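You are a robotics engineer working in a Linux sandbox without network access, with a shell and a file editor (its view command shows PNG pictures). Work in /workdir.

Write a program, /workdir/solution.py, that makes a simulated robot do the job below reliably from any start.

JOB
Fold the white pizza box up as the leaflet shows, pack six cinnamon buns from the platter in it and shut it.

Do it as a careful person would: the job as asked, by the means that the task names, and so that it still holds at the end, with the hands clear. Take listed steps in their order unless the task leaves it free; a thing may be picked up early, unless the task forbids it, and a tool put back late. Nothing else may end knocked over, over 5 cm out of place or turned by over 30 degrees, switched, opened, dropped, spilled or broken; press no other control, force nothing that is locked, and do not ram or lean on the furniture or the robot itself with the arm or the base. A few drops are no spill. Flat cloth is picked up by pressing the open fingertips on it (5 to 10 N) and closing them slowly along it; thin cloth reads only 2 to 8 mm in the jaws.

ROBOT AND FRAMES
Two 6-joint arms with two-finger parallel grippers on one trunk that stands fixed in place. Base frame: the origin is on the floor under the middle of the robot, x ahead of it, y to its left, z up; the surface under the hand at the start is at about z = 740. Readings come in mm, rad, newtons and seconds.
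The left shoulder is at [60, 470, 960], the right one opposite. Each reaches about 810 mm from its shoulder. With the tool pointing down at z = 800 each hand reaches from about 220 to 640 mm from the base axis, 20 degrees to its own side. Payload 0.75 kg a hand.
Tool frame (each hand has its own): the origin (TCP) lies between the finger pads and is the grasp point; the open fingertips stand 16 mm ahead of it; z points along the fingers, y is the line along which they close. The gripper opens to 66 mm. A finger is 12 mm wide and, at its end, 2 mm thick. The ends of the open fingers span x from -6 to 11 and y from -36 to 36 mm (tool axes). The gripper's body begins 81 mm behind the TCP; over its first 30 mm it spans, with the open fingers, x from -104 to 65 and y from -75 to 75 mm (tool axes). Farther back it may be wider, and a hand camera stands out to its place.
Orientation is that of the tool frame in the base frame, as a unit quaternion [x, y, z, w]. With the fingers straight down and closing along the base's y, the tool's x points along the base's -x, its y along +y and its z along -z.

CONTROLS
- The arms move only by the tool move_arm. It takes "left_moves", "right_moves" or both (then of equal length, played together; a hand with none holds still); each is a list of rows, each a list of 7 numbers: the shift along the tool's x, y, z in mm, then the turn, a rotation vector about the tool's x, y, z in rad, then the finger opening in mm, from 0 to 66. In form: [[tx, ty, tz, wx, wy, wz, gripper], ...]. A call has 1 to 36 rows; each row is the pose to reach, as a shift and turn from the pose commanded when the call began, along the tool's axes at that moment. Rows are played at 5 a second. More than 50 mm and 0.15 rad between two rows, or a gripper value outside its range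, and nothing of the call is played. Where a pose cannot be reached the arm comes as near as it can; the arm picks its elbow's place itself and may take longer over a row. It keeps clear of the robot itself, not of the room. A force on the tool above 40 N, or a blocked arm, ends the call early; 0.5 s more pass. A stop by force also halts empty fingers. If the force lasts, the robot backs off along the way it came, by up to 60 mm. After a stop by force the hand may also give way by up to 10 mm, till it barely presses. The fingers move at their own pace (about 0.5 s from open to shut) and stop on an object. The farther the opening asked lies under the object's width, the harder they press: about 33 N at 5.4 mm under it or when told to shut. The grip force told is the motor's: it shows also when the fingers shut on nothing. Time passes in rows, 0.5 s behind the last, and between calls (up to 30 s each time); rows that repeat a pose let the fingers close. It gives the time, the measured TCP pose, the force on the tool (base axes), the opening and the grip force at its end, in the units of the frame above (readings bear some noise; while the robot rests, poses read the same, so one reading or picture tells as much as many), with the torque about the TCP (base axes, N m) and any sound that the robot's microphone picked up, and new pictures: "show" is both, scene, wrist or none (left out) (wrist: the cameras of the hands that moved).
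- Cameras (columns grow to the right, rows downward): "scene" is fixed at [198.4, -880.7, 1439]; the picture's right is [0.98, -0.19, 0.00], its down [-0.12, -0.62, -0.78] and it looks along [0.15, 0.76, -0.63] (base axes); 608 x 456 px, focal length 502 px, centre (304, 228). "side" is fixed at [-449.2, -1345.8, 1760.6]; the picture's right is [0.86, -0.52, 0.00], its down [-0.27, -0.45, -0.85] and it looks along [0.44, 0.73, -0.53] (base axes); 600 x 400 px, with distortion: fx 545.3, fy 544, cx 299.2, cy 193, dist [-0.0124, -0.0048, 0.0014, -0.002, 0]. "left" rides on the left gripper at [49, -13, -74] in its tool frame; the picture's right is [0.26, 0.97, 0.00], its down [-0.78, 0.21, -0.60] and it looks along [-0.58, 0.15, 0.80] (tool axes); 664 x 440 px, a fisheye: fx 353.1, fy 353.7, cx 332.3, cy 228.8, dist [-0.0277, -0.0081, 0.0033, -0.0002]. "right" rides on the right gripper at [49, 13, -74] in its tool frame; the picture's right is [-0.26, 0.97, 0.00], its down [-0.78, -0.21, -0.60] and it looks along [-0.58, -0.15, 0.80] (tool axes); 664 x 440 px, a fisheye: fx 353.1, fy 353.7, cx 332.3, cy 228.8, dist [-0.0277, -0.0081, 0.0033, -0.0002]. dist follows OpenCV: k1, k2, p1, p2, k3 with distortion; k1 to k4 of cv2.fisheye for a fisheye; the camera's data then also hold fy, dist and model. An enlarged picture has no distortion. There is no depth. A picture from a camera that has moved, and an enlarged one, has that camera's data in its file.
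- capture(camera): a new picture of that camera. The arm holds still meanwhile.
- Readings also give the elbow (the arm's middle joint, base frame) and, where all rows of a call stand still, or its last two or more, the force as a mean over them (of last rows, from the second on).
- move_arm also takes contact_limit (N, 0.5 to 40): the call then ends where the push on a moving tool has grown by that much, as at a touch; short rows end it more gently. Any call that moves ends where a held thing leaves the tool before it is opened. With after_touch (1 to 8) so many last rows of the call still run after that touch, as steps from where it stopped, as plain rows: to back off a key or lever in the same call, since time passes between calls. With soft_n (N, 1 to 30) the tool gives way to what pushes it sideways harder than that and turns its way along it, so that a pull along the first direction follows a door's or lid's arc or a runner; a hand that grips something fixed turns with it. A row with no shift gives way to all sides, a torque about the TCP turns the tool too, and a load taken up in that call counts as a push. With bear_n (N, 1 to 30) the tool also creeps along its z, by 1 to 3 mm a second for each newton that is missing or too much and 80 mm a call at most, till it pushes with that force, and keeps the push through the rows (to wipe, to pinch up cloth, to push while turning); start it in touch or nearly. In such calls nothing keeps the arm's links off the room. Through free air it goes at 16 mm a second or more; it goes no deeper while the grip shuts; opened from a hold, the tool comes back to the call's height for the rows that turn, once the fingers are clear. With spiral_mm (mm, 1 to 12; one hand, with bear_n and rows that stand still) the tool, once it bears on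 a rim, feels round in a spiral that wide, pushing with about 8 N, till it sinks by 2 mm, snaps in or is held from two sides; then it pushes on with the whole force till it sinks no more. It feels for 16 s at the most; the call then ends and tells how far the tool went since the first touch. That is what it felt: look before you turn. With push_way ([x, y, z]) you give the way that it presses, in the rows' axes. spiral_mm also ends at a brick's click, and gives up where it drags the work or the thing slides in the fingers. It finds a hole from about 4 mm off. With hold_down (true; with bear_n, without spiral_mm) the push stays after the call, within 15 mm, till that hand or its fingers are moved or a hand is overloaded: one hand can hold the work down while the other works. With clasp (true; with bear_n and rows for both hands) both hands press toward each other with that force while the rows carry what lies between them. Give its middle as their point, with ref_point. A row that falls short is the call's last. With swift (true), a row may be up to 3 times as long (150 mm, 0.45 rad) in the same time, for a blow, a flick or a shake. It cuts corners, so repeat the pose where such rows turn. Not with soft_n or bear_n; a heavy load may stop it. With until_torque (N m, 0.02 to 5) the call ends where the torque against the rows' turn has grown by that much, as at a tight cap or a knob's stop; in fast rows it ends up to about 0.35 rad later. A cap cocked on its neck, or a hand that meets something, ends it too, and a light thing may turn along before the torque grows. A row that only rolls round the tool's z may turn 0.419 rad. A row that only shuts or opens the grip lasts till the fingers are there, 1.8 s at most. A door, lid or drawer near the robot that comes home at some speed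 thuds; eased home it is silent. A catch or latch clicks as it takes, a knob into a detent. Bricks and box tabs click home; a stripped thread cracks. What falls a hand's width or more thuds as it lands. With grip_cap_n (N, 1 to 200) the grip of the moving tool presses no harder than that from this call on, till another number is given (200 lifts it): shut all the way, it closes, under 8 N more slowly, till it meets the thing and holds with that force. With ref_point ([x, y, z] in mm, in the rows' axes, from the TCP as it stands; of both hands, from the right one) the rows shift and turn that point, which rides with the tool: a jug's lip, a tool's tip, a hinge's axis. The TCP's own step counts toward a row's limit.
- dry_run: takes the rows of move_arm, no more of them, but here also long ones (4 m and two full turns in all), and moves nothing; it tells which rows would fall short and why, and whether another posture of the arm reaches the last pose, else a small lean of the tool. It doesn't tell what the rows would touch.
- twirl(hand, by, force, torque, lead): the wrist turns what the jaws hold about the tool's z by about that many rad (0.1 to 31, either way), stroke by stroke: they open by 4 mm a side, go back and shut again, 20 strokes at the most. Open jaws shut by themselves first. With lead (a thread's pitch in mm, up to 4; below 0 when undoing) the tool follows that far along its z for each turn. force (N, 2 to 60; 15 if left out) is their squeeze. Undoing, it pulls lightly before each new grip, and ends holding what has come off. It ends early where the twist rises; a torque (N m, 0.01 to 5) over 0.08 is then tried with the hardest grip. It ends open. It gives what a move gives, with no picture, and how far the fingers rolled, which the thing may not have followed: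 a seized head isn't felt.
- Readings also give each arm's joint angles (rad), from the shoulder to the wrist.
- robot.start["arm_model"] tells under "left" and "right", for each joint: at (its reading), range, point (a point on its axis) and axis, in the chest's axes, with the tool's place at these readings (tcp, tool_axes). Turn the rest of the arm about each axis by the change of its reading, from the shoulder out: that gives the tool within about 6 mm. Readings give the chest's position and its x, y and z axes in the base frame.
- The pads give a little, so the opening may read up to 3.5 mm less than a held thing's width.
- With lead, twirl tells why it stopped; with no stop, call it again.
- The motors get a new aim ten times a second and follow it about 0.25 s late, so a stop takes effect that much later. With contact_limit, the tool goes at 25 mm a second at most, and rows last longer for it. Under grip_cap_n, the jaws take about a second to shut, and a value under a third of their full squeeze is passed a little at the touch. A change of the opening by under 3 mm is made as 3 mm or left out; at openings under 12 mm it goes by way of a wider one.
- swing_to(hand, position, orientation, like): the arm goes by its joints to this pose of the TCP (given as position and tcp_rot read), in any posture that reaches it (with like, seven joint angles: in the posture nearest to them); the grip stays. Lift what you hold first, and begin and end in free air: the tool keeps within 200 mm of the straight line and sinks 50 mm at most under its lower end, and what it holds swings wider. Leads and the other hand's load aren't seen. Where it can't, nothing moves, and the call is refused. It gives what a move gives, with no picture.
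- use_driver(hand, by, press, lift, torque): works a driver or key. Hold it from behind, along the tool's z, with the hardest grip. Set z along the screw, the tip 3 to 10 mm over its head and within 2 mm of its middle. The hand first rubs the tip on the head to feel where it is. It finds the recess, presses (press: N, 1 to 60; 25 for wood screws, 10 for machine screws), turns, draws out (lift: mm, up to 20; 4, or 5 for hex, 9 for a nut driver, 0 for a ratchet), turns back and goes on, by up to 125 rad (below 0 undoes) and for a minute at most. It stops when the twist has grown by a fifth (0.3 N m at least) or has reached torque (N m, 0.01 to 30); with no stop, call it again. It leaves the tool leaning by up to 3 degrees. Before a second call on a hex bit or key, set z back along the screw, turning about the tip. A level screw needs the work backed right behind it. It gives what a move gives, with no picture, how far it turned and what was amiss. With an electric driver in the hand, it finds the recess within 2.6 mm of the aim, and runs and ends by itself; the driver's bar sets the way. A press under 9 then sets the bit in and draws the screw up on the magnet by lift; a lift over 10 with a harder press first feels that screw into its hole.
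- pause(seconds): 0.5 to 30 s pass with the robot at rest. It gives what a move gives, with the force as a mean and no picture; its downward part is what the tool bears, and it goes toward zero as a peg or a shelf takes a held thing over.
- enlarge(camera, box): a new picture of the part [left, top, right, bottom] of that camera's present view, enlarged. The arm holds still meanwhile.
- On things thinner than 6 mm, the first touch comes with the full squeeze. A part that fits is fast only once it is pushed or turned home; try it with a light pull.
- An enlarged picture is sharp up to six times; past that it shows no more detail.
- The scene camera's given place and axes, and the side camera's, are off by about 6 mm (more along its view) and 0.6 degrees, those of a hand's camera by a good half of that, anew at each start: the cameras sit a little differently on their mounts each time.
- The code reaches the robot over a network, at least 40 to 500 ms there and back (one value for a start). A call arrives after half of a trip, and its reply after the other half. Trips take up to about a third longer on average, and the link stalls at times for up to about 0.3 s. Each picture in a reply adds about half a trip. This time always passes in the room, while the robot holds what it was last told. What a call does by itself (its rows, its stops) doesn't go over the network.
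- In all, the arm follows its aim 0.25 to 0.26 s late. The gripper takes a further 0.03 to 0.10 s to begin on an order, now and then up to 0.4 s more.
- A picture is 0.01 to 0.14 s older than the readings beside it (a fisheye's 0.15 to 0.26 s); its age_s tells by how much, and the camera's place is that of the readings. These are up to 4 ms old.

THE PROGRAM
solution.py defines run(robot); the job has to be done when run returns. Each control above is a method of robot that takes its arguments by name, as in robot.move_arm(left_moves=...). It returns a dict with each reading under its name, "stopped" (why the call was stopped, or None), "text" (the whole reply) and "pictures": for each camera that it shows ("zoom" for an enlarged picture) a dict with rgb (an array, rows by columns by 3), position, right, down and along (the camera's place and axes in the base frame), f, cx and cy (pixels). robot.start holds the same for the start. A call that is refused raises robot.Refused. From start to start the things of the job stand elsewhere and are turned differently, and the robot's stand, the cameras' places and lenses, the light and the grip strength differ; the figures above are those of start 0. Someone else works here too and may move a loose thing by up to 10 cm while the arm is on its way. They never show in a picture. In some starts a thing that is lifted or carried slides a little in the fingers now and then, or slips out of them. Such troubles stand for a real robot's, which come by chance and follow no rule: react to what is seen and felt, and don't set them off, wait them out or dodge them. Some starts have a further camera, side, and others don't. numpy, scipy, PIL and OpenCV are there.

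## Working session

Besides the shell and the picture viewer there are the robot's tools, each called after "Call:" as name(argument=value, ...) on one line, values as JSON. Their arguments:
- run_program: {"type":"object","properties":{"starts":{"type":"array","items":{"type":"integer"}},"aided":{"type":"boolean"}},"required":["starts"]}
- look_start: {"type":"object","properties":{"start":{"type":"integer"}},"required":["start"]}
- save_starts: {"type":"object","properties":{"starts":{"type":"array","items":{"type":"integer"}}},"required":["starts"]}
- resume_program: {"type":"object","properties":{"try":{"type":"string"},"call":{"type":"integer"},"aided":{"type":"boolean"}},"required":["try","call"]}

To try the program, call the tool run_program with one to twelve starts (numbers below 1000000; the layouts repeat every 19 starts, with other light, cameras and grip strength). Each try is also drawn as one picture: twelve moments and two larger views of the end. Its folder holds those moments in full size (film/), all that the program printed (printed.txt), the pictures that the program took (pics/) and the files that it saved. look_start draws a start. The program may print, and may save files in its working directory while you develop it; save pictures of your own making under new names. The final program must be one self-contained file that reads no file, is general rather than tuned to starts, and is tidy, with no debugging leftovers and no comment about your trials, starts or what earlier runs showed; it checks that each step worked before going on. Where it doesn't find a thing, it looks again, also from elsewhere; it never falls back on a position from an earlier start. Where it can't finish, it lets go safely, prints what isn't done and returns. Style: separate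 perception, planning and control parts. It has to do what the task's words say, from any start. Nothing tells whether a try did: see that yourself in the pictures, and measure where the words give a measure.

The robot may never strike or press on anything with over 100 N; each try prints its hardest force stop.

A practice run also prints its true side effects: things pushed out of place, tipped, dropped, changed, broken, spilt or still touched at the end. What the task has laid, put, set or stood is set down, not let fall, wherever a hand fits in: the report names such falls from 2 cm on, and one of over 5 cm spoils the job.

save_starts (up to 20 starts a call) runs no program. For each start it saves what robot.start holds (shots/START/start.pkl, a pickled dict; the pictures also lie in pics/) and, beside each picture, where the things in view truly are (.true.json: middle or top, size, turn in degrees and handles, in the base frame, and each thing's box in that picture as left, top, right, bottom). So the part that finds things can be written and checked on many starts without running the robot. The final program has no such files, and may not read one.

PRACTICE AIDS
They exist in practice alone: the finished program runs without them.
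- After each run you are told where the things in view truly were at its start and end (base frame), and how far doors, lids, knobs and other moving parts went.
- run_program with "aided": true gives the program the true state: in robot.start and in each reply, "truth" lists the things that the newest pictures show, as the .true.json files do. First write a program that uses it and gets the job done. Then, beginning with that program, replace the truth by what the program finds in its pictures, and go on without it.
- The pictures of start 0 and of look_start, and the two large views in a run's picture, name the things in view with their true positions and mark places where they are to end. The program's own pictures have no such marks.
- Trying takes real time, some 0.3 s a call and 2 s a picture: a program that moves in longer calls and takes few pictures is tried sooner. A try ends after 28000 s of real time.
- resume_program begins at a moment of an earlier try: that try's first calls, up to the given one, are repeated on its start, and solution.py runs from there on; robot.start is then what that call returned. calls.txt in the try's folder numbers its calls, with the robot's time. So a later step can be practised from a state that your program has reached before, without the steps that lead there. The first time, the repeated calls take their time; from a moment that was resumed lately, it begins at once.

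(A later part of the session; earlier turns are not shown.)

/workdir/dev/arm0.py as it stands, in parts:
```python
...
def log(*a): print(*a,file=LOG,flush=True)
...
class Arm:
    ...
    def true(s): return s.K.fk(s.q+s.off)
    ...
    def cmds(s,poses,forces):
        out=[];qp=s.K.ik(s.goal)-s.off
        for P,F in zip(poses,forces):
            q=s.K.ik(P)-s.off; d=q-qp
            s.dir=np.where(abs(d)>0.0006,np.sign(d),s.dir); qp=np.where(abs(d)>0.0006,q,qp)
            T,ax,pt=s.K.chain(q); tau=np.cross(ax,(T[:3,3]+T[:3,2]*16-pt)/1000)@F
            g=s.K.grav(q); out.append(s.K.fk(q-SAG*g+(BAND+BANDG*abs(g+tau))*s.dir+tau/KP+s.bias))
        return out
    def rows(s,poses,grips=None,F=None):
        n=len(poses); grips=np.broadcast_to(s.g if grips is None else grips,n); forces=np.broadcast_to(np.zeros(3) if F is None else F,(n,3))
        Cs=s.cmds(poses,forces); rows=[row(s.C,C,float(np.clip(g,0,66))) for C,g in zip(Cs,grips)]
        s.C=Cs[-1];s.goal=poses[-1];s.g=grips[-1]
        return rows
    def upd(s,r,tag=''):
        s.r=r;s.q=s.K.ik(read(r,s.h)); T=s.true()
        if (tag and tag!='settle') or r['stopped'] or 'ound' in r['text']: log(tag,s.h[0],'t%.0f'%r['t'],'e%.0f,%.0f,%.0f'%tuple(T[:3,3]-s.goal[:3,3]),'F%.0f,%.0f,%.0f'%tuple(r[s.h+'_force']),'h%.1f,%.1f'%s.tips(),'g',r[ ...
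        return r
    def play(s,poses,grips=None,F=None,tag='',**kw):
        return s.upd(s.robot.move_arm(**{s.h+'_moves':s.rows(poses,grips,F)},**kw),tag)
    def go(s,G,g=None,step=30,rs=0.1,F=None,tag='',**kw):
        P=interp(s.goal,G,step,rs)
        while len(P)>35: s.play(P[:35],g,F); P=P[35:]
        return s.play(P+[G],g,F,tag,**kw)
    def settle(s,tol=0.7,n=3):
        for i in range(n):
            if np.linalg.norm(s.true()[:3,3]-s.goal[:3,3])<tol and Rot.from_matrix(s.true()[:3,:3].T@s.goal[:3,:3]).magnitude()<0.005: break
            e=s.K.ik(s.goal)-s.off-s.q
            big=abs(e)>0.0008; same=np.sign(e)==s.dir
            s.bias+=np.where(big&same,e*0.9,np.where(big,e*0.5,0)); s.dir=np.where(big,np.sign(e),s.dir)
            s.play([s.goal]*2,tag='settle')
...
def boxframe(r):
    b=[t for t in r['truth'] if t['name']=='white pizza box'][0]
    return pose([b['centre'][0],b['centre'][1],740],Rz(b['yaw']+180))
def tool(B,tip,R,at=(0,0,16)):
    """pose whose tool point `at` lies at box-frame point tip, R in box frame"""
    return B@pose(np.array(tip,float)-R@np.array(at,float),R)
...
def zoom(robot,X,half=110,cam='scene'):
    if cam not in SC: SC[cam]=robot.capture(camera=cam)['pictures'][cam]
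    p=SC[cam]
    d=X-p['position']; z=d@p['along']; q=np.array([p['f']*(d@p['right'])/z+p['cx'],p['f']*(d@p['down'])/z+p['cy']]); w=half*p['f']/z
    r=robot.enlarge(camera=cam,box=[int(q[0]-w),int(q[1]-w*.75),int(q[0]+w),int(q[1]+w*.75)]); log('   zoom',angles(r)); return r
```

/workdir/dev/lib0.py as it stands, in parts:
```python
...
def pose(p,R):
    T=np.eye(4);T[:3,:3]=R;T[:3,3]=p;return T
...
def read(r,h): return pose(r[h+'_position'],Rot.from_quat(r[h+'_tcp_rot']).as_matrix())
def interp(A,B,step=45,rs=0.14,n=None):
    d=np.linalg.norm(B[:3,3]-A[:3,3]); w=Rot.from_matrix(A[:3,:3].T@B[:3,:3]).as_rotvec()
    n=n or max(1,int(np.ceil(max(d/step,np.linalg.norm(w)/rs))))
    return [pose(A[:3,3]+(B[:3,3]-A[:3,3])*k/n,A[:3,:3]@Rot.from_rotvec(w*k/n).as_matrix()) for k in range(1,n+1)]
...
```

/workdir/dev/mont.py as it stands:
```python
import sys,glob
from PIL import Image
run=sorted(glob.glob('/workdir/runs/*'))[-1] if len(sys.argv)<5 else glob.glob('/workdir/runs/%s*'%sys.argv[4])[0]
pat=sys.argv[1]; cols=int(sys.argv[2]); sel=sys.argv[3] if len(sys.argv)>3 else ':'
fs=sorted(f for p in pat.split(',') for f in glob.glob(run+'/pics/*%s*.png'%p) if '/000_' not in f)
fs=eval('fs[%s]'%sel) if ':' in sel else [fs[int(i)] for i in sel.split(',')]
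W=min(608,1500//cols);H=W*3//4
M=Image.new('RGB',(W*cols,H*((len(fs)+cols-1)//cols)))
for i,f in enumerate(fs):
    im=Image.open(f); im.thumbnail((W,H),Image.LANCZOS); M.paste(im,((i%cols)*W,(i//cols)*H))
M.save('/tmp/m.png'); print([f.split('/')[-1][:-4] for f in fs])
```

View /tmp/m1.png

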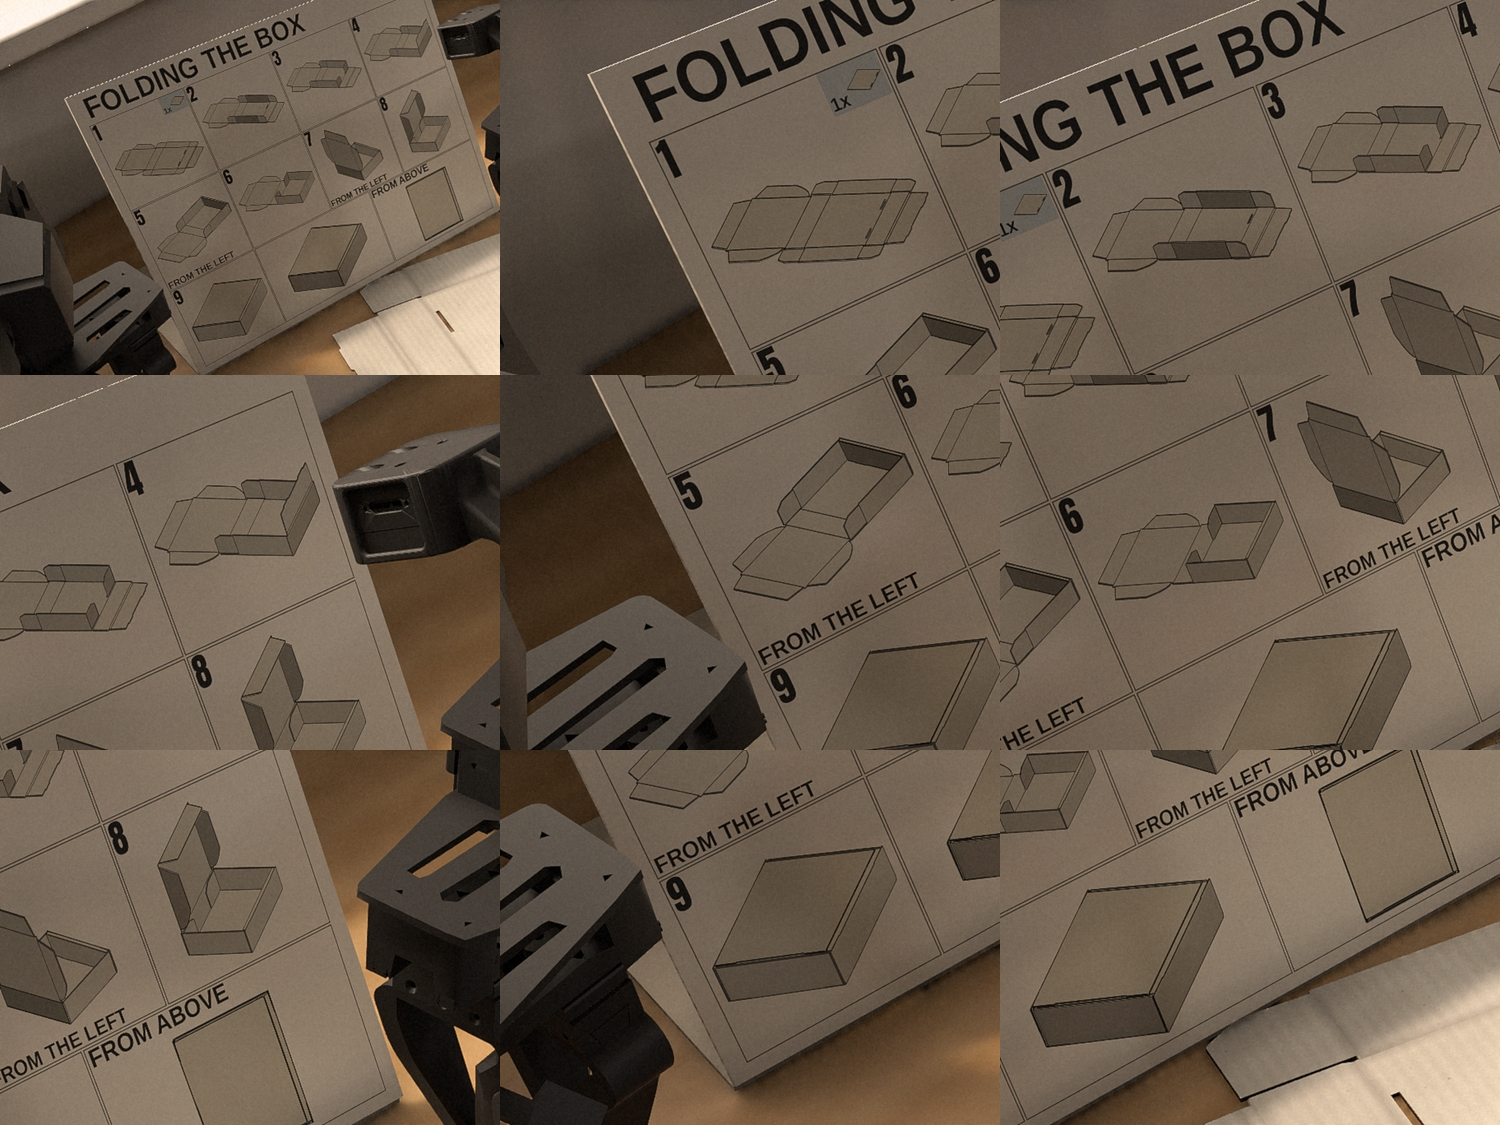

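View /tmp/m.png

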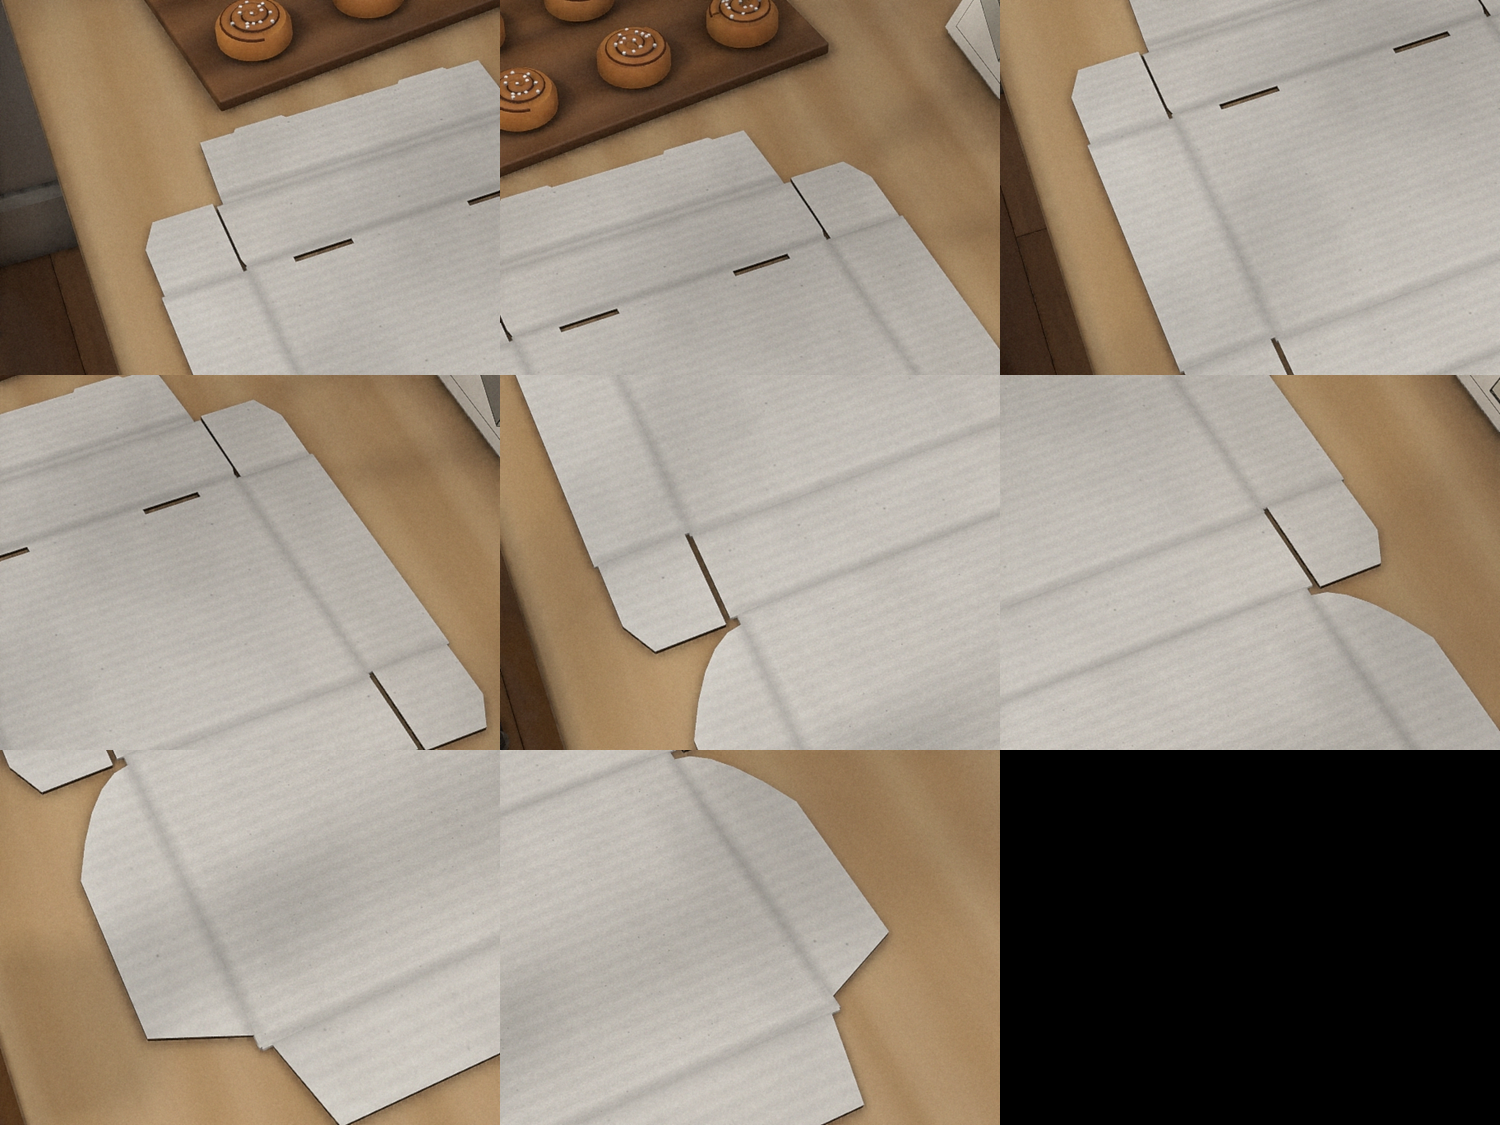

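```bash
cd /workdir && python3 dev/mont.py zoom 3 0:9 007 && cp /tmp/m.png /tmp/m1.png; cat runs/007_start12/log.txt | head -70
```

```text
['022_zoom', '025_zoom', '048_zoom', '052_zoom', '075_zoom', '079_zoom']
above r t4 err [ 1.  -1.  -0.3] F [0.8 3.  3.9] gap 66.0 0.0   box [437.0, -230.0, 741.0] -178.0 tilt 0
 r t6 err [ 1.3 -1.3 -0.6] F [1.8 1.6 3.7] gap 66.0 0.0   box [437.0, -230.0, 741.0] -178.0 tilt 0
settle r t7 err [-0.7  0.4 -0.5] F [ 6.4  5.4 -5.8] gap 66.0 0.0   box [437.0, -230.0, 741.0] -178.0 tilt 0
settle r t8 err [-0.1 -1.3 -0.4] F [ 3.5  3.2 -6.2] gap 66.0 0.0   box [437.0, -230.0, 741.0] -178.0 tilt 0
settle r t10 err [-0.3 -0.4 -0.1] F [-2.3 -0.8 -4.8] gap 66.0 0.0   box [437.0, -230.0, 741.0] -178.0 tilt 0
touch r t11 err [1.2 0.9 0.7] F [-1.5 -0.2  3.4] gap 66.0 0.0   box [437.0, -230.0, 741.0] -178.0 tilt 0
press r t12 err [1.3 0.8 0.4] F [-2.9 -2.2 13.7] gap 66.0 0.0   box [437.0, -230.0, 741.0] -178.0 tilt 0
close r t14 err [-1.2  0.7  0.6] F [-7.2 -4.7 16.4] gap 58.8 4.5   box [436.0, -229.0, 741.0] -178.0 tilt 0
cap r t20 err [-0.9  0.8  0.6] F [-5.9 -3.5 14.6] gap 58.4 8.8   box [436.0, -229.0, 741.0] -178.0 tilt 0
tilt0 r t21 err [-1.   0.7  0.6] F [-7.4 -5.8 14.5] gap 58.4 8.7   box [436.0, -229.0, 741.0] -178.0 tilt 0 | rs 3
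tilt3 r t22 err [-0.8  0.8  0.7] F [-6.7 -5.2 14.2] gap 58.4 8.7   box [436.0, -229.0, 741.0] -178.0 tilt 0 | rs 6
tilt6 r t24 err [-0.5  0.8  0.8] F [-8.  -4.9 13.3] gap 58.2 8.1   box [436.0, -229.0, 741.0] -178.0 tilt 0 | rs 10
tilt10 r t25 err [-0.6  0.6  0.6] F [-7.3 -5.3 15.3] gap 58.0 7.6   box [436.0, -229.0, 741.0] -178.0 tilt 0 | rs 14
tilt15 r t27 err [-0.4  0.6  0.8] F [-8.4 -4.7 15.6] gap 57.6 6.6   box [436.0, -229.0, 741.0] -178.0 tilt 0 | rs 20
tilt20 r t28 err [-0.   0.6  0.7] F [-7.7 -4.6 13.6] gap 57.4 5.5   box [436.0, -229.0, 741.0] -178.0 tilt 0 | rs 25
tilt30 r t30 err [ 1.5 -0.9 -3.5] F [-1.3 -0.9  5.4] gap 36.8 0.0   box [433.0, -229.0, 741.0] -177.0 tilt 0 | rs 7
   zoom box [433.0, -229.0, 741.0] -177.0 tilt 0 | rs 7
open r t33 err [-4.   0.6  3. ] F [-6.4 -2.6 14.9] gap 63.8 0.1   box [440.0, -227.0, 741.0] -178.0 tilt 0 | rs 7
up r t34 err [-1.4 -1.3  0.2] F [-1.1  0.8 -5.9] gap 66.0 0.1   box [442.0, -228.0, 742.0] -178.0 tilt 0 | rs 7
   zoom box [442.0, -228.0, 742.0] -178.0 tilt 0 | rs 7
above r t37 err [-0.3 -0.2 -0.1] F [ 5.3  4.6 -4.9] gap 66.0 0.0   box [442.0, -228.0, 742.0] -178.0 tilt 0 | rs 7
 r t38 err [-0.1  0.7 -0.1] F [1.7 0.9 4.3] gap 66.0 0.0   box [442.0, -228.0, 742.0] -178.0 tilt 0 | rs 7
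settle r t40 err [-2.  -1.1 -0.7] F [-6.  -5.1  3.2] gap 66.0 0.1   box [442.0, -228.0, 742.0] -178.0 tilt 0 | rs 7
settle r t41 err [ 0.  -0.5 -1. ] F [-3.6 -2.4  2.1] gap 66.0 0.0   box [442.0, -228.0, 742.0] -178.0 tilt 0 | rs 7
settle r t42 err [1.1 0.1 0.6] F [ 1.   0.2 -5.7] gap 66.0 0.1   box [442.0, -228.0, 742.0] -178.0 tilt 0 | rs 7
touch r t44 err [1.8 0.8 1.1] F [-3.  -4.4  4.4] gap 66.0 0.0   box [442.0, -228.0, 742.0] -178.0 tilt 0 | rs 7
press r t45 err [2.  1.1 0.5] F [-5.4 -5.1 12.5] gap 66.0 0.0   box [442.0, -228.0, 742.0] -178.0 tilt 0 | rs 7
close r t46 err [-0.4  0.8  0.8] F [-9.  -6.1 13.6] gap 60.0 6.0   box [441.0, -227.0, 741.0] -178.0 tilt 0 | rs 7
cap r t52 err [0.  0.9 0.9] F [-8.3 -4.9 14.3] gap 60.0 5.8   box [441.0, -227.0, 741.0] -178.0 tilt 0 | rs 7
tilt0 r t54 err [-0.2  1.   0.7] F [-8.2 -4.8 12.5] gap 60.0 5.2   box [441.0, -227.0, 741.0] -178.0 tilt 0 | rs 10
tilt3 r t55 err [0.1 1.  0.8] F [-7.2 -5.  11.7] gap 59.6 5.2   box [441.0, -227.0, 741.0] -178.0 tilt 0 | rs 13
tilt6 r t57 err [-0.3  1.   0.8] F [-7.3 -4.3 11.5] gap 58.4 5.6   box [441.0, -227.0, 741.0] -178.0 tilt 0 | rs 17
tilt10 r t58 err [-0.1  1.3  0.7] F [-9.4 -5.4 11.8] gap 58.0 4.6   box [441.0, -227.0, 741.0] -178.0 tilt 0 | rs 21
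tilt15 r t60 err [-0.6  1.   0.7] F [-8.  -5.5 13.4] gap 56.8 5.0   box [441.0, -227.0, 741.0] -178.0 tilt 0 | rs 26
tilt20 r t62 err [-1.8  1.1  0.2] F [-5.7 -3.  12.2] gap 50.0 6.1   box [444.0, -227.0, 741.0] -178.0 tilt 0 | rs 23
tilt30 r t64 err [-1.6  0.8 -0.2] F [-10.8  -5.9  11.8] gap 49.8 5.7   box [444.0, -227.0, 741.0] -178.0 tilt 0 | rs 33
tilt40 r t67 err [ 1.   0.2 -4.6] F [-2.3 -1.1  3.1] gap 36.4 0.1   box [443.0, -227.0, 742.0] -178.0 tilt 0 | rs 15
   zoom box [443.0, -227.0, 742.0] -178.0 tilt 0 | rs 15
open r t69 err [-2.7  0.5  3.2] F [-5.  -2.9 17.9] gap 63.2 0.0   box [448.0, -226.0, 741.0] -178.0 tilt 0 | rs 13
up r t70 err [2.7 1.6 2. ] F [ 5.3  2.9 -6. ] gap 66.0 0.0   box [450.0, -226.0, 742.0] -178.0 tilt 0 | rs 13
   zoom box [450.0, -226.0, 742.0] -178.0 tilt 0 | rs 13
above r t73 err [1.8 1.5 1.3] F [ 7.4  5.1 -4.9] gap 66.0 0.0   box [450.0, -226.0, 742.0] -178.0 tilt 0 | rs 13
 r t75 err [1.  1.4 2.1] F [1.6 1.5 3.8] gap 66.0 0.1   box [450.0, -226.0, 742.0] -178.0 tilt 0 | rs 13
settle r t76 err [ 0.2  0.6 -0.6] F [3.1 2.  3.6] gap 66.0 0.0   box [450.0, -226.0, 742.0] -178.0 tilt 0 | rs 13
settle r t77 err [ 0.1 -1.5 -1. ] F [ 6.1  5.  -5.2] gap 66.0 0.1   box [450.0, -226.0, 742.0] -178.0 tilt 0 | rs 13
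settle r t78 err [-0.5 -1.1  0.3] F [-1.   0.7 -6. ] gap 66.0 0.0   box [450.0, -226.0, 742.0] -178.0 tilt 0 | rs 13
touch r t80 err [ 0.1 -0.7  0.6] F [-4.2 -3.   5. ] gap 66.0 0.0   box [450.0, -226.0, 742.0] -178.0 tilt 0 | rs 13
press r t81 err [ 1.  -0.5  0.4] F [-7.2 -6.1 12.5] gap 65.6 0.0   box [450.0, -226.0, 741.0] -178.0 tilt 0 | rs 13
close r t82 err [ 0.8 -0.6  0.5] F [-7.5 -5.4 15. ] gap 56.8 0.0   box [450.0, -226.0, 741.0] -178.0 tilt 0 | rs 13
cap r t88 err [ 1.2 -0.6  0.7] F [-6.7 -3.9 15.7] gap 56.2 8.3   box [450.0, -226.0, 741.0] -178.0 tilt 0 | rs 14
tilt0 r t90 err [ 1.1 -0.5  0.4] F [-7.2 -5.3 13.9] gap 56.2 8.0   box [450.0, -225.0, 741.0] -178.0 tilt 0 | rs 16
tilt3 r t91 err [ 1.3 -0.6  0.6] F [-7.4 -4.1 13.3] gap 56.0 6.4   box [450.0, -225.0, 741.0] -178.0 tilt 0 | rs 20
tilt6 r t92 err [ 1.5 -0.6  0.8] F [-6.7 -5.8 12.5] gap 55.8 6.5   box [450.0, -225.0, 741.0] -178.0 tilt 0 | rs 23
tilt10 r t94 err [ 1.5 -0.8  0.5] F [-7.2 -4.1 12.9] gap 55.4 5.0   box [450.0, -225.0, 741.0] -178.0 tilt 0 | rs 28
tilt15 r t96 err [ 1.2 -0.6  0.2] F [-7.7 -5.3 12.8] gap 53.6 5.1   box [450.0, -225.0, 741.0] -178.0 tilt 0 | rs 33
tilt20 r t97 err [-0.7 -0.7 -0.4] F [-7.  -5.2 11.6] gap 49.0 5.1   box [451.0, -225.0, 741.0] -178.0 tilt 0 | rs 36
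tilt30 r t99 err [-0.9 -0.5 -1.3] F [-9.5 -6.5 11.5] gap 48.2 7.5   box [451.0, -225.0, 741.0] -178.0 tilt 0 | rs 46
tilt40 r t101 err [-1.  -0.7 -1.8] F [-9.3 -4.9  9.8] gap 48.2 6.9   box [451.0, -225.0, 741.0] -178.0 tilt 0 | rs 56
   zoom box [451.0, -225.0, 741.0] -178.0 tilt 0 | rs 56
open r t104 err [-3.4  0.2  3.9] F [-2.5 -1.2  8.6] gap 64.4 0.0   box [454.0, -225.0, 741.0] -178.0 tilt 0 | rs 27
up r t105 err [ 0.8 -0.4  0. ] F [-0.1  0.3 -5.9] gap 65.6 0.1   box [455.0, -225.0, 742.0] -178.0 tilt 0 | rs 27
   zoom box [455.0, -225.0, 742.0] -178.0 tilt 0 | rs 27
```

View /tmp/m1.png

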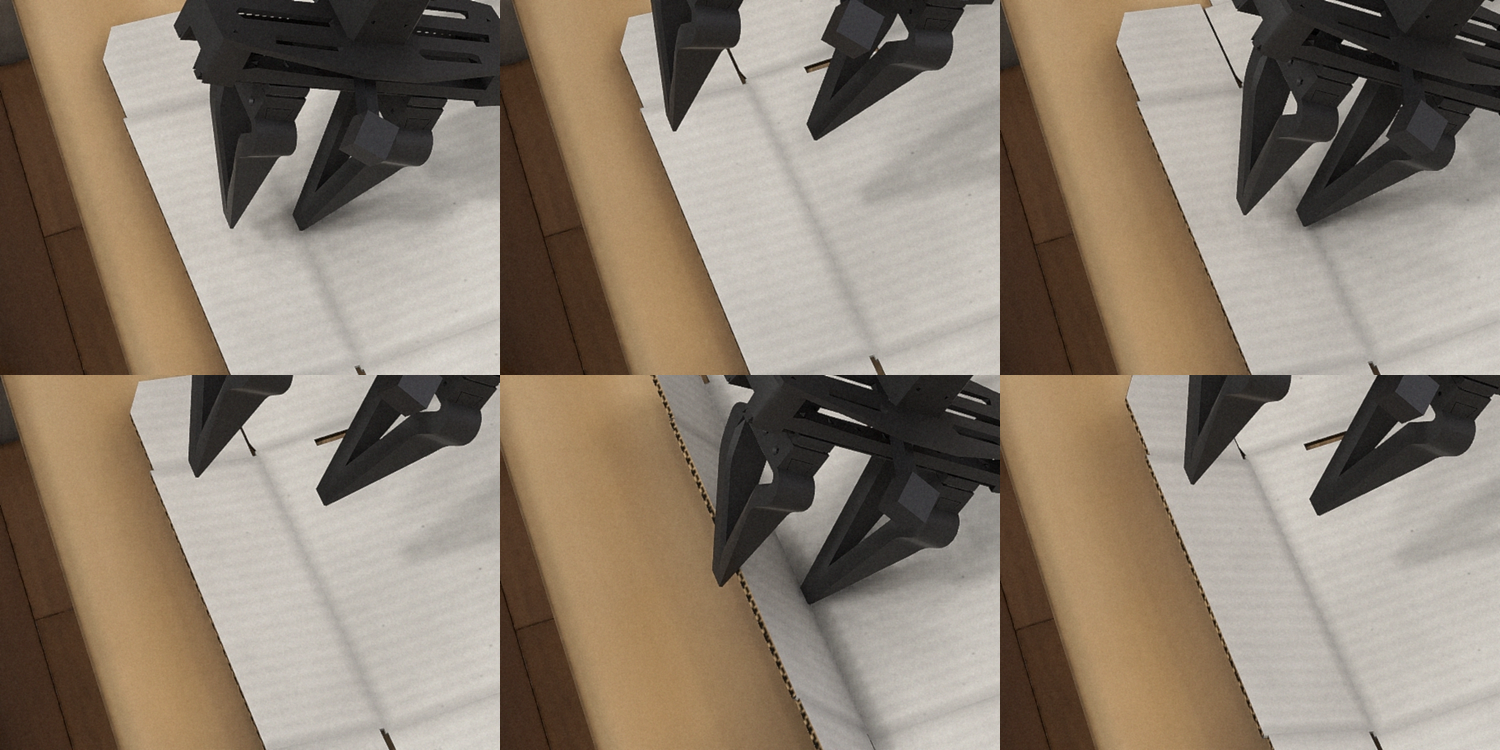

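```bash
cd /workdir && python3 - <<'E'
import re
s=open('dev/arm0.py').read()
s=s.replace('''        Cs=s.cmds(poses,forces); rows=[row(s.C,C,float(np.clip(g,0,66))) for C,g in zip(Cs,grips)]
''','''        Cs=s.cmds(poses,forces); rows=[]; A=s.C
        for C,g in zip(Cs,grips):
            rows+=[row(s.C,X,float(np.clip(g,0,66))) for X in interp(A,C,48,0.145)]; A=C
''')
s=s.replace("while len(P)>35: s.play(P[:35],g,F); P=P[35:]","while len(P)>28: s.play(P[:28],g,F); P=P[28:]")
s+='''
class Fold:
    """section frame S: origin on the crease (top of card), x inward, y along the crease, z up"""
    def __init__(s,A,S,flip=False,F=12):
        s.A=A;s.S=S;s.sg=1 if flip else -1; s.R0=Rz(-90 if flip else 90)@DOWN; s.F=np.array([0,0,-F]);s.d=6;s.t=0;s.g=66;s.roll=0
    def P(s,t,g,z=0,d=None):
        return tool(s.S,[s.d if d is None else d,0,z],Rx(s.roll)@Ry(t)@s.R0,(0,s.sg*g/2,16))
    def gap(s): return s.A.r[s.A.h+'_finger_gap']
    def tilt(s):
        R=s.S[:3,:3].T@s.A.true()[:3,:3]; y=R[:,1]*s.sg; return np.degrees(np.arctan2(-y[2],y[0]))
    def to(s,t,g,cmd=None,tag='',dt=6,dg=6,hold=1,**kw):
        n=int(max(1,np.ceil(abs(t-s.t)/dt),np.ceil(abs(g-s.g)/dg))); ts=list(np.linspace(s.t,t,n+1)[1:])+[t]*hold; gs=list(np.linspace(s.g,g,n+1)[1:])+[g]*hold
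        s.t,s.g=t,g
        return s.A.play([s.P(a,b) for a,b in zip(ts,gs)],gs if cmd is None else cmd,F=s.F,tag=tag and '%s %.0f/%.0f'%(tag,t,g),**kw)
    def land(s,t,g=66,z=30):
        A=s.A;s.t,s.g=t,g
        A.go(s.P(t,g,z),g); A.go(s.P(t,g,4),step=8); A.settle(); A.go(s.P(t,g),step=3); A.play([A.goal]*2,F=s.F,tag='press'); log('   tilt %.2f'%s.tilt())
'''
open('dev/arm0.py','w').write(s)
E
cat > solution.py <<'E'
import sys; sys.path.insert(0,'/workdir/dev')
from arm0 import *
def run(robot):
    B=boxframe(robot.start)
    R=Arm(robot,'right',np.radians([0,-.22,.34,-.53,.08,1.27]))
    f=Fold(R,B@pose([-101.5,0,2.8],np.eye(3))); f.d=7
    f.land(-2.4)
    zoom(robot,(B@[-155,0,0,1])[:3],25)
    f.to(-2.4,61,tag='close',grip_cap_n=8)
    f.to(-2.4,60,0,tag='shut'); log('   tilt %.2f'%f.tilt())
    zoom(robot,(B@[-155,0,0,1])[:3],25)
    f.to(5,f.gap(),0,tag='tilt',dt=2); f.to(15,f.gap(),0,tag='tilt',dt=3)
    for k in range(6):
        f.g=f.gap(); f.to(f.t-8,min(66,f.g+4),tag='');f.to(-1.5,66,tag='back')
        th=[t['now'] for t in R.r['truth'] if t['name'].endswith('right side')][0]
        f.to(-1.5,min(66,f.d+53.5*np.cos(np.radians(th))+2),tag='')
        f.to(-1.5,f.g-2,0,tag='shut')
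        f.to(20,f.gap(),0,tag='tilt',dt=4); f.to(45,f.gap(),0,tag='tilt',dt=4)
        zoom(robot,(B@[-110,0,30,1])[:3],90)
        if f.gap()<10: break
E
python3 -c "import mujoco" 2>&1 | tail -1
```

```text
(no output)
```

Call:
run_program(starts=[12], aided=true)

```text
start 12: the program ran to its end; ended at 98 s after 56 calls; force stops 0; side effects: buns box is still touched; buns box right side is still touched; picture: runs/011_start12/film.png
truly, at the start (base frame, mm): white pizza box middle [437.0, -230.0, 741.0], turned -178.0 degrees; cinnamon bun middle [392.0, 38.0, 762.0], turned 165.0 degrees; white pizza box inside top [437.0, -231.0, 743.0], turned -178.0 degrees; cinnamon bun middle [561.0, 63.0, 762.0], turned 73.0 degrees; cinnamon bun middle [477.0, 50.0, 762.0], turned -61.0 degrees; cinnamon bun middle [548.0, 146.0, 762.0], turned 6.0 degrees; cinnamon bun middle [380.0, 121.0, 762.0], turned 98.0 degrees; cinnamon bun middle [464.0, 133.0, 762.0], turned -128.0 degrees; white pizza box right front ear middle [305.0, -122.0, 741.0], turned to -0.0 degrees (shut 90.0, open 0.0); white pizza box right side middle [309.0, -234.0, 741.0], turned to 0.0 degrees (shut 90.0, open 0.0); white pizza box front wall middle [433.0, -116.0, 741.0], turned to -0.0 degrees (shut 90.0, open 0.0); white pizza box wall top middle [432.0, -86.0, 741.0], turned to -0.0 degrees (shut 90.0, open 0.0); white pizza box inner wall middle [431.0, -57.0, 741.0], turned to -0.0 degrees (shut 90.0, open 0.0); white pizza box right back ear middle [314.0, -347.0, 741.0], turned to 0.0 degrees (shut 90.0, open 0.0); white pizza box back wall middle [441.0, -343.0, 741.0], turned to -0.0 degrees (shut 90.0, open 0.0); platter middle [470.0, 92.0,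 745.0], turned -82.0 degrees
truly, at the end (base frame, mm): white pizza box middle [443.0, -223.0, 741.0], turned -178.0 degrees; cinnamon bun middle [392.0, 38.0, 762.0], turned 165.0 degrees; white pizza box inside top [443.0, -224.0, 743.0], turned -178.0 degrees; cinnamon bun middle [561.0, 63.0, 762.0], turned 73.0 degrees; cinnamon bun middle [477.0, 50.0, 762.0], turned -61.0 degrees; cinnamon bun middle [548.0, 146.0, 762.0], turned 6.0 degrees; cinnamon bun middle [380.0, 121.0, 762.0], turned 98.0 degrees; cinnamon bun middle [464.0, 133.0, 762.0], turned -128.0 degrees; white pizza box right side middle [353.0, -226.0, 765.0], turned to 116.8 degrees (shut 90.0, open 0.0); white pizza box right back ear middle [357.0, -338.0, 765.0], turned to 0.0 degrees (shut 90.0, open 0.0); white pizza box right front ear middle [349.0, -113.0, 765.0], turned to 0.0 degrees (shut 90.0, open 0.0); white pizza box back wall middle [447.0, -336.0, 741.0], turned to 0.0 degrees (shut 90.0, open 0.0); white pizza box front wall middle [439.0, -110.0, 742.0], turned to 0.0 degrees (shut 90.0, open 0.0); white pizza box wall top middle [438.0, -80.0, 742.0], turned to -0.0 degrees (shut 90.0, open 0.0); white pizza box inner wall middle [437.0, -50.0, 742.0], turned to 0.0 degrees (shut 90.0, open 0.0); white pizza box right lid wing middle [333.0, -451.0, 742.0], turned to 0.0 degrees (shut 90.0, open 0.0)
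truly, parts that move: white pizza box right front ear turns from 90 (shut) to 0 (open) degrees: -0 at the start, -0 to -0 on the way, 0 at the end; white pizza box right side turns from 90 (shut) to 0 (open) degrees: 0 at the start, 0 to 118.9 on the way, 116.8 at the end; white pizza box front wall turns from 90 (shut) to 0 (open) degrees: -0 at the start, -0 to 0.1 on the way, 0 at the end; white pizza box wall top turns from 90 (shut) to 0 (open) degrees: -0 at the start, -0 to -0 on the way, -0 at the end; white pizza box inner wall turns from 90 (shut) to 0 (open) degrees: -0 at the start, -0 to -0 on the way, 0 at the end; white pizza box right back ear turns from 90 (shut) to 0 (open) degrees: 0 at the start, 0 to 0 on the way, 0 at the end; white pizza box back wall turns from 90 (shut) to 0 (open) degrees: -0 at the start, -0 to -0 on the way, 0 at the end; white pizza box right lid wing turns from 90 (shut) to 0 (open) degrees: 0 at the start, 0 to 0 on the way, 0 at the end
```

```bash
cd /workdir && cat $(ls -d runs/* | tail -1)/log.txt; python3 dev/mont.py zoom 4
```

```text
press r t12 e1,-0,0 F-7,-6,17 h3.3,0.4 g 65.6 0.1   [437 -229 741 2 t0]
   tilt -2.48
   zoom [437 -229 741 2 t0]
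close -2/61 r t15 e-0,-0,1 F-7,-6,16 h3.4,0.9 g 62.2 0.0   [437 -229 741 2 t0]
shut -2/60 r t21 e-0,-0,0 F-5,-3,15 h3.2,0.7 g 61.0 5.5   [437 -229 741 2 t0]
   tilt -2.40
   zoom [437 -229 741 2 t0]
tilt 5/61 r t23 e1,-0,1 F-7,-6,16 h3.5,8.9 g 60.8 4.7   [437 -229 741 2 t0] | rs 9
tilt 15/61 r t25 e1,-1,1 F-7,-6,16 h3.7,19.1 g 60.0 7.7   [437 -229 741 2 t0] | rs 20
back -2/66 r t28 e-1,-2,1 F7,5,-1 h3.4,1.7 g 64.4 0.7   [436 -230 741 2 t0] | rs 4
shut -2/60 r t30 e-1,-2,1 F-10,-8,21 h3.2,1.9 g 59.6 8.5   [436 -229 741 2 t0] | rs 4
tilt 20/60 r t33 e-0,-2,1 F-9,-7,19 h3.8,24.1 g 58.0 8.9   [437 -229 741 2 t0] | rs 29
tilt 45/58 r t35 e-2,-2,-1 F-12,-6,15 h4.8,40.3 g 49.6 9.6   [440 -229 741 2 t0] | rs 49
   zoom [440 -229 741 2 t0] | rs 49
back -2/66 r t39 e-0,-1,1 F7,5,-2 h3.3,1.6 g 66.0 0.1   [444 -230 741 2 t0] | rs 22
shut -2/57 r t42 e2,-1,1 F-7,-5,19 h3.3,2.2 g 47.2 5.3   [442 -230 741 2 t0] | rs 22
tilt 20/47 r t44 e-2,-1,1 F-11,-7,18 h3.6,19.6 g 45.8 6.8   [442 -230 741 2 t0] | rs 44
tilt 45/46 r t46 e-1,-2,1 F-12,-8,21 h4.6,36.3 g 44.4 7.3   [443 -230 741 2 t0] | rs 70
   zoom [443 -230 741 2 t0] | rs 70
back -2/66 r t51 e-0,-1,1 F7,6,-2 h3.5,1.8 g 66.0 0.1   [445 -229 741 2 t0] | rs 34
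shut -2/52 r t54 e3,-0,1 F-3,-3,13 h3.4,2.3 g 40.4 3.9   [442 -228 741 2 t0] | rs 35
tilt 20/40 r t56 e3,-0,-1 F-6,-4,13 h3.9,13.9 g 29.4 5.0   [442 -228 741 2 t0] | rs 72
tilt 45/29 r t58 e2,-1,-4 F-5,-3,10 h4.7,14.5 g 14.0 3.1   [439 -229 741 2 t0] | rs 116
   zoom [438 -229 741 2 t0] | rs 118
back -2/66 r t63 e-0,-2,1 F7,6,-2 h3.4,1.7 g 66.0 0.1   [443 -229 741 2 t0] | rs 64
shut -2/31 r t66 e2,-1,1 F-2,-2,14 h3.2,2.7 g 22.4 0.1   [441 -228 741 2 t0] | rs 64
tilt 20/22 r t68 e3,-1,-2 F-5,-5,10 h3.8,4.7 g 2.8 13.0   [437 -228 741 2 t0] | rs 104
tilt 45/3 r t71 e-3,0,4 F-15,-8,23 h4.0,12.2 g 11.4 10.2   [443 -226 741 2 t0] | rs 119
   zoom [443 -226 741 2 t0] | rs 119
back -2/66 r t76 e0,-1,1 F6,4,-2 h3.5,2.2 g 66.0 0.3   [444 -227 741 2 t0] | rs 65
shut -2/30 r t79 e4,-1,1 F-3,-4,13 h3.4,2.9 g 18.6 0.5   [442 -226 741 2 t0] | rs 65
tilt 20/19 r t81 e2,-1,-2 F-6,-5,12 h3.7,4.8 g 3.2 5.5   [438 -226 741 2 t0] | rs 104
tilt 45/3 r t84 e-2,1,5 F-14,-6,23 h3.9,13.4 g 13.4 9.4   [444 -224 741 2 t0] | rs 116
   zoom [444 -224 741 2 t0] | rs 116
back -2/66 r t89 e0,-2,1 F7,6,-2 h3.4,1.7 g 65.8 0.1   [443 -226 741 2 t0] | rs 65
shut -2/30 r t93 e4,-1,1 F-4,-6,13 h3.3,3.0 g 14.6 1.8   [441 -225 741 2 t0] | rs 70
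tilt 20/15 r t95 e-1,-2,-1 F-7,-6,13 h3.8,4.8 g 2.8 9.8   [437 -225 741 2 t0] | rs 104
tilt 45/3 r t97 e-3,1,5 F-14,-6,24 h3.8,13.1 g 13.0 10.5   [443 -223 741 2 t0] | rs 117
   zoom [443 -223 741 2 t0] | rs 117
['011_zoom', '015_zoom', '026_zoom', '035_zoom', '044_zoom', '053_zoom', '062_zoom', '071_zoom']
```

```bash
cd /workdir
python3 dev/mont.py zoom 4
```

```text
['011_zoom', '015_zoom', '026_zoom', '035_zoom', '044_zoom', '053_zoom', '062_zoom', '071_zoom']
```

View /tmp/m.png

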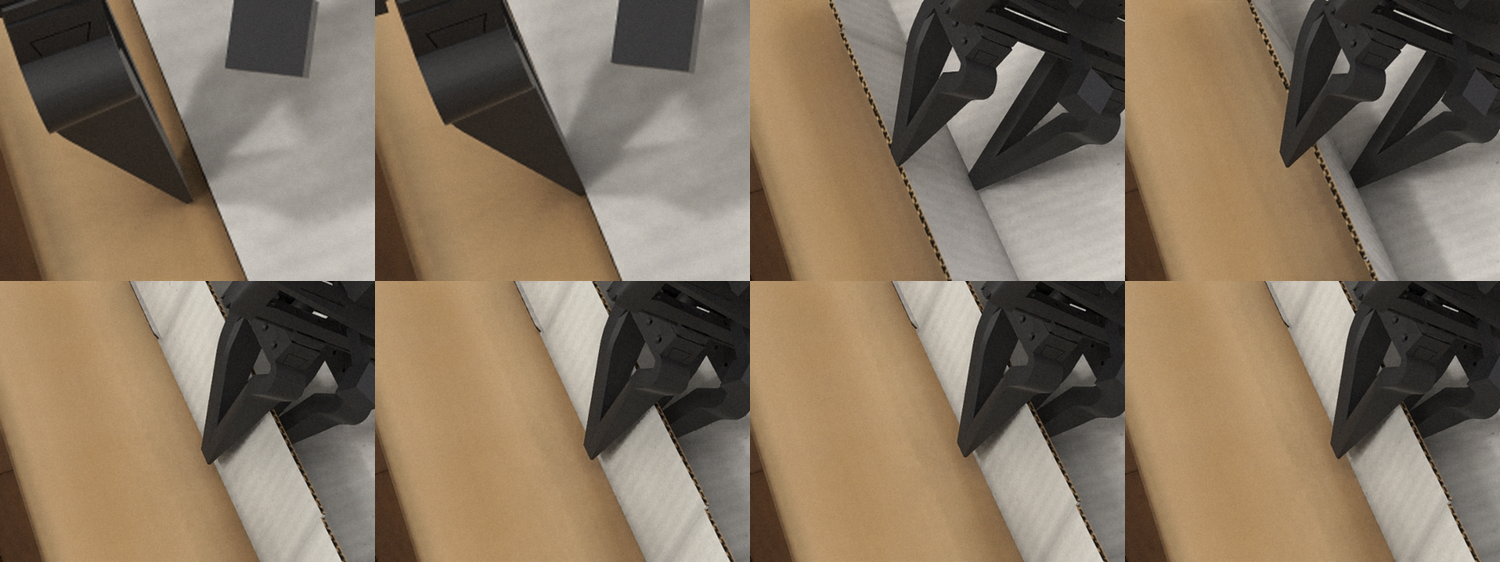

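```bash
cd /workdir && cat >> dev/arm0.py <<'E'
    def hop(s,d):
        A=s.A; A.play([s.P(s.t,s.g,3)]*2); s.d=d; A.go(s.P(s.t,s.g,3),step=10); A.play([s.P(s.t,s.g)]*2,F=s.F)
    def back(s,tag='back'):
        s.g=s.gap(); s.to(max(s.t-8,-1.5),min(66,s.g+6)); s.to(-1.5,66,tag=tag,dt=7,dg=8)
    def over(s,th,r=28,hold=1):
        ph=np.radians(180-th); x=r*np.cos(ph)-1.4*np.sin(ph); z=r*np.sin(ph)+1.4*np.cos(ph)-1.4
        s.to(np.degrees(np.arctan2(z,s.d-x)),np.hypot(z,s.d-x),tag='over %d'%th,hold=hold,grip_cap_n=25)
def now(A,name): return [t['now'] for t in A.r['truth'] if t['name'].endswith('box '+name)][0]
E
cat > solution.py <<'E'
import sys; sys.path.insert(0,'/workdir/dev')
from arm0 import *
def run(robot):
    B=boxframe(robot.start)
    R=Arm(robot,'right',np.radians([0,-.22,.34,-.53,.08,1.27]))
    f=Fold(R,B@pose([-101.5,0,2.8],np.eye(3))); f.d=7
    f.land(-2.4)
    f.to(-2.4,61,grip_cap_n=8); f.to(-2.4,60,0,tag='shut')
    f.to(16,f.gap(),0,tag='tilt',dt=2)
    for k in range(3):
        f.back(); th=now(R,'right side')
        f.to(-1.5,min(66,f.d+53.5*np.cos(np.radians(th))+2))
        f.to(-1.5,f.g-2,0)
        f.to(20,f.gap(),0,dt=4); f.to(45,f.gap(),0,tag='tilt',dt=4)
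    f.back(); f.hop(36)
    f.to(35,50); f.over(125); f.back(); 
    f.to(35,50); f.over(125); R.upd(robot.pause(seconds=30),'dwell'); f.back(); R.upd(robot.pause(seconds=30),'wait')
    f.hop(42)
    for th in (145,160):
        f.to(35,50); f.over(125); f.over(th); zoom(robot,(B@[-80,0,30,1])[:3],90); f.back()
    f.hop(56)
    for th in (170,178):
        f.to(25,55); f.over(140,35); f.over(th,35); zoom(robot,(B@[-80,0,30,1])[:3],90); f.back()
    R.go(f.P(0,66,80),tag='up'); robot.capture(camera='right'); R.upd(robot.pause(seconds=30),'wait');zoom(robot,(B@[-80,0,30,1])[:3],120)
E
```

```text
(no output)
```

Call:
run_program(starts=[12], aided=true)

```text
start 12: the program ran to its end; ended at 221 s after 78 calls; force stops 0; side effects: none; picture: runs/012_start12/film.png
truly, at the start (base frame, mm): white pizza box middle [437.0, -230.0, 741.0], turned -178.0 degrees; cinnamon bun middle [392.0, 38.0, 762.0], turned 165.0 degrees; white pizza box inside top [437.0, -231.0, 743.0], turned -178.0 degrees; cinnamon bun middle [561.0, 63.0, 762.0], turned 73.0 degrees; cinnamon bun middle [477.0, 50.0, 762.0], turned -61.0 degrees; cinnamon bun middle [548.0, 146.0, 762.0], turned 6.0 degrees; cinnamon bun middle [380.0, 121.0, 762.0], turned 98.0 degrees; cinnamon bun middle [464.0, 133.0, 762.0], turned -128.0 degrees; white pizza box right front ear middle [305.0, -122.0, 741.0], turned to -0.0 degrees (shut 90.0, open 0.0); white pizza box right side middle [309.0, -234.0, 741.0], turned to 0.0 degrees (shut 90.0, open 0.0); white pizza box front wall middle [433.0, -116.0, 741.0], turned to -0.0 degrees (shut 90.0, open 0.0); white pizza box wall top middle [432.0, -86.0, 741.0], turned to -0.0 degrees (shut 90.0, open 0.0); white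 pizza box inner wall middle [431.0, -57.0, 741.0], turned to -0.0 degrees (shut 90.0, open 0.0); white pizza box right back ear middle [314.0, -347.0, 741.0], turned to 0.0 degrees (shut 90.0, open 0.0); white pizza box back wall middle [441.0, -343.0, 741.0], turned to -0.0 degrees (shut 90.0, open 0.0); platter middle [470.0, 92.0, 745.0], turned -82.0 degrees
truly, at the end (base frame, mm): white pizza box middle [474.0, -230.0, 742.0], turned -178.0 degrees; cinnamon bun middle [392.0, 38.0, 762.0], turned 165.0 degrees; white pizza box inside top [474.0, -232.0, 743.0], turned -178.0 degrees; cinnamon bun middle [561.0, 63.0, 762.0], turned 73.0 degrees; cinnamon bun middle [477.0, 50.0, 762.0], turned -61.0 degrees; cinnamon bun middle [548.0, 146.0, 762.0], turned 6.0 degrees; cinnamon bun middle [380.0, 121.0, 762.0], turned 98.0 degrees; cinnamon bun middle [464.0, 133.0, 762.0], turned -128.0 degrees; white pizza box right side middle [363.0, -234.0, 766.0], turned to 67.5 degrees (shut 90.0, open 0.0); white pizza box right front ear middle [359.0, -122.0, 766.0], turned to 0.0 degrees (shut 90.0, open 0.0); white pizza box right back ear middle [366.0, -347.0, 766.0], turned to 0.0 degrees (shut 90.0, open 0.0); white pizza box front wall middle [470.0, -117.0, 742.0], turned to 0.0 degrees (shut 90.0, open 0.0); white pizza box back wall middle [478.0, -344.0, 741.0], turned to -0.0 degrees (shut 90.0, open 0.0); white pizza box wall top middle [469.0, -87.0, 742.0], turned to 0.0 degrees (shut 90.0, open 0.0); white pizza box inner wall middle [468.0, -58.0, 742.0], turned to 0.0 degrees (shut 90.0, open 0.0); white pizza box right lid wing middle [364.0, -459.0, 742.0], turned to 0.0 degrees (shut 90.0, open 0.0)
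truly, parts that move: white pizza box right front ear turns from 90 (shut) to 0 (open) degrees: -0 at the start, -0 to -0 on the way, 0 at the end; white pizza box right side turns from 90 (shut) to 0 (open) degrees: 0 at the start, 0 to 121.6 on the way, 67.5 at the end; white pizza box front wall turns from 90 (shut) to 0 (open) degrees: -0 at the start, -0 to 0.1 on the way, 0 at the end; white pizza box wall top turns from 90 (shut) to 0 (open) degrees: -0 at the start, -0 to -0 on the way, 0 at the end; white pizza box inner wall turns from 90 (shut) to 0 (open) degrees: -0 at the start, -0 to -0 on the way, 0 at the end; white pizza box right back ear turns from 90 (shut) to 0 (open) degrees: 0 at the start, 0 to 0 on the way, 0 at the end; white pizza box back wall turns from 90 (shut) to 0 (open) degrees: -0 at the start, -0 to 0.1 on the way, -0 at the end; white pizza box right lid wing turns from 90 (shut) to 0 (open) degrees: 0 at the start, 0 to 0 on the way, 0 at the end
```

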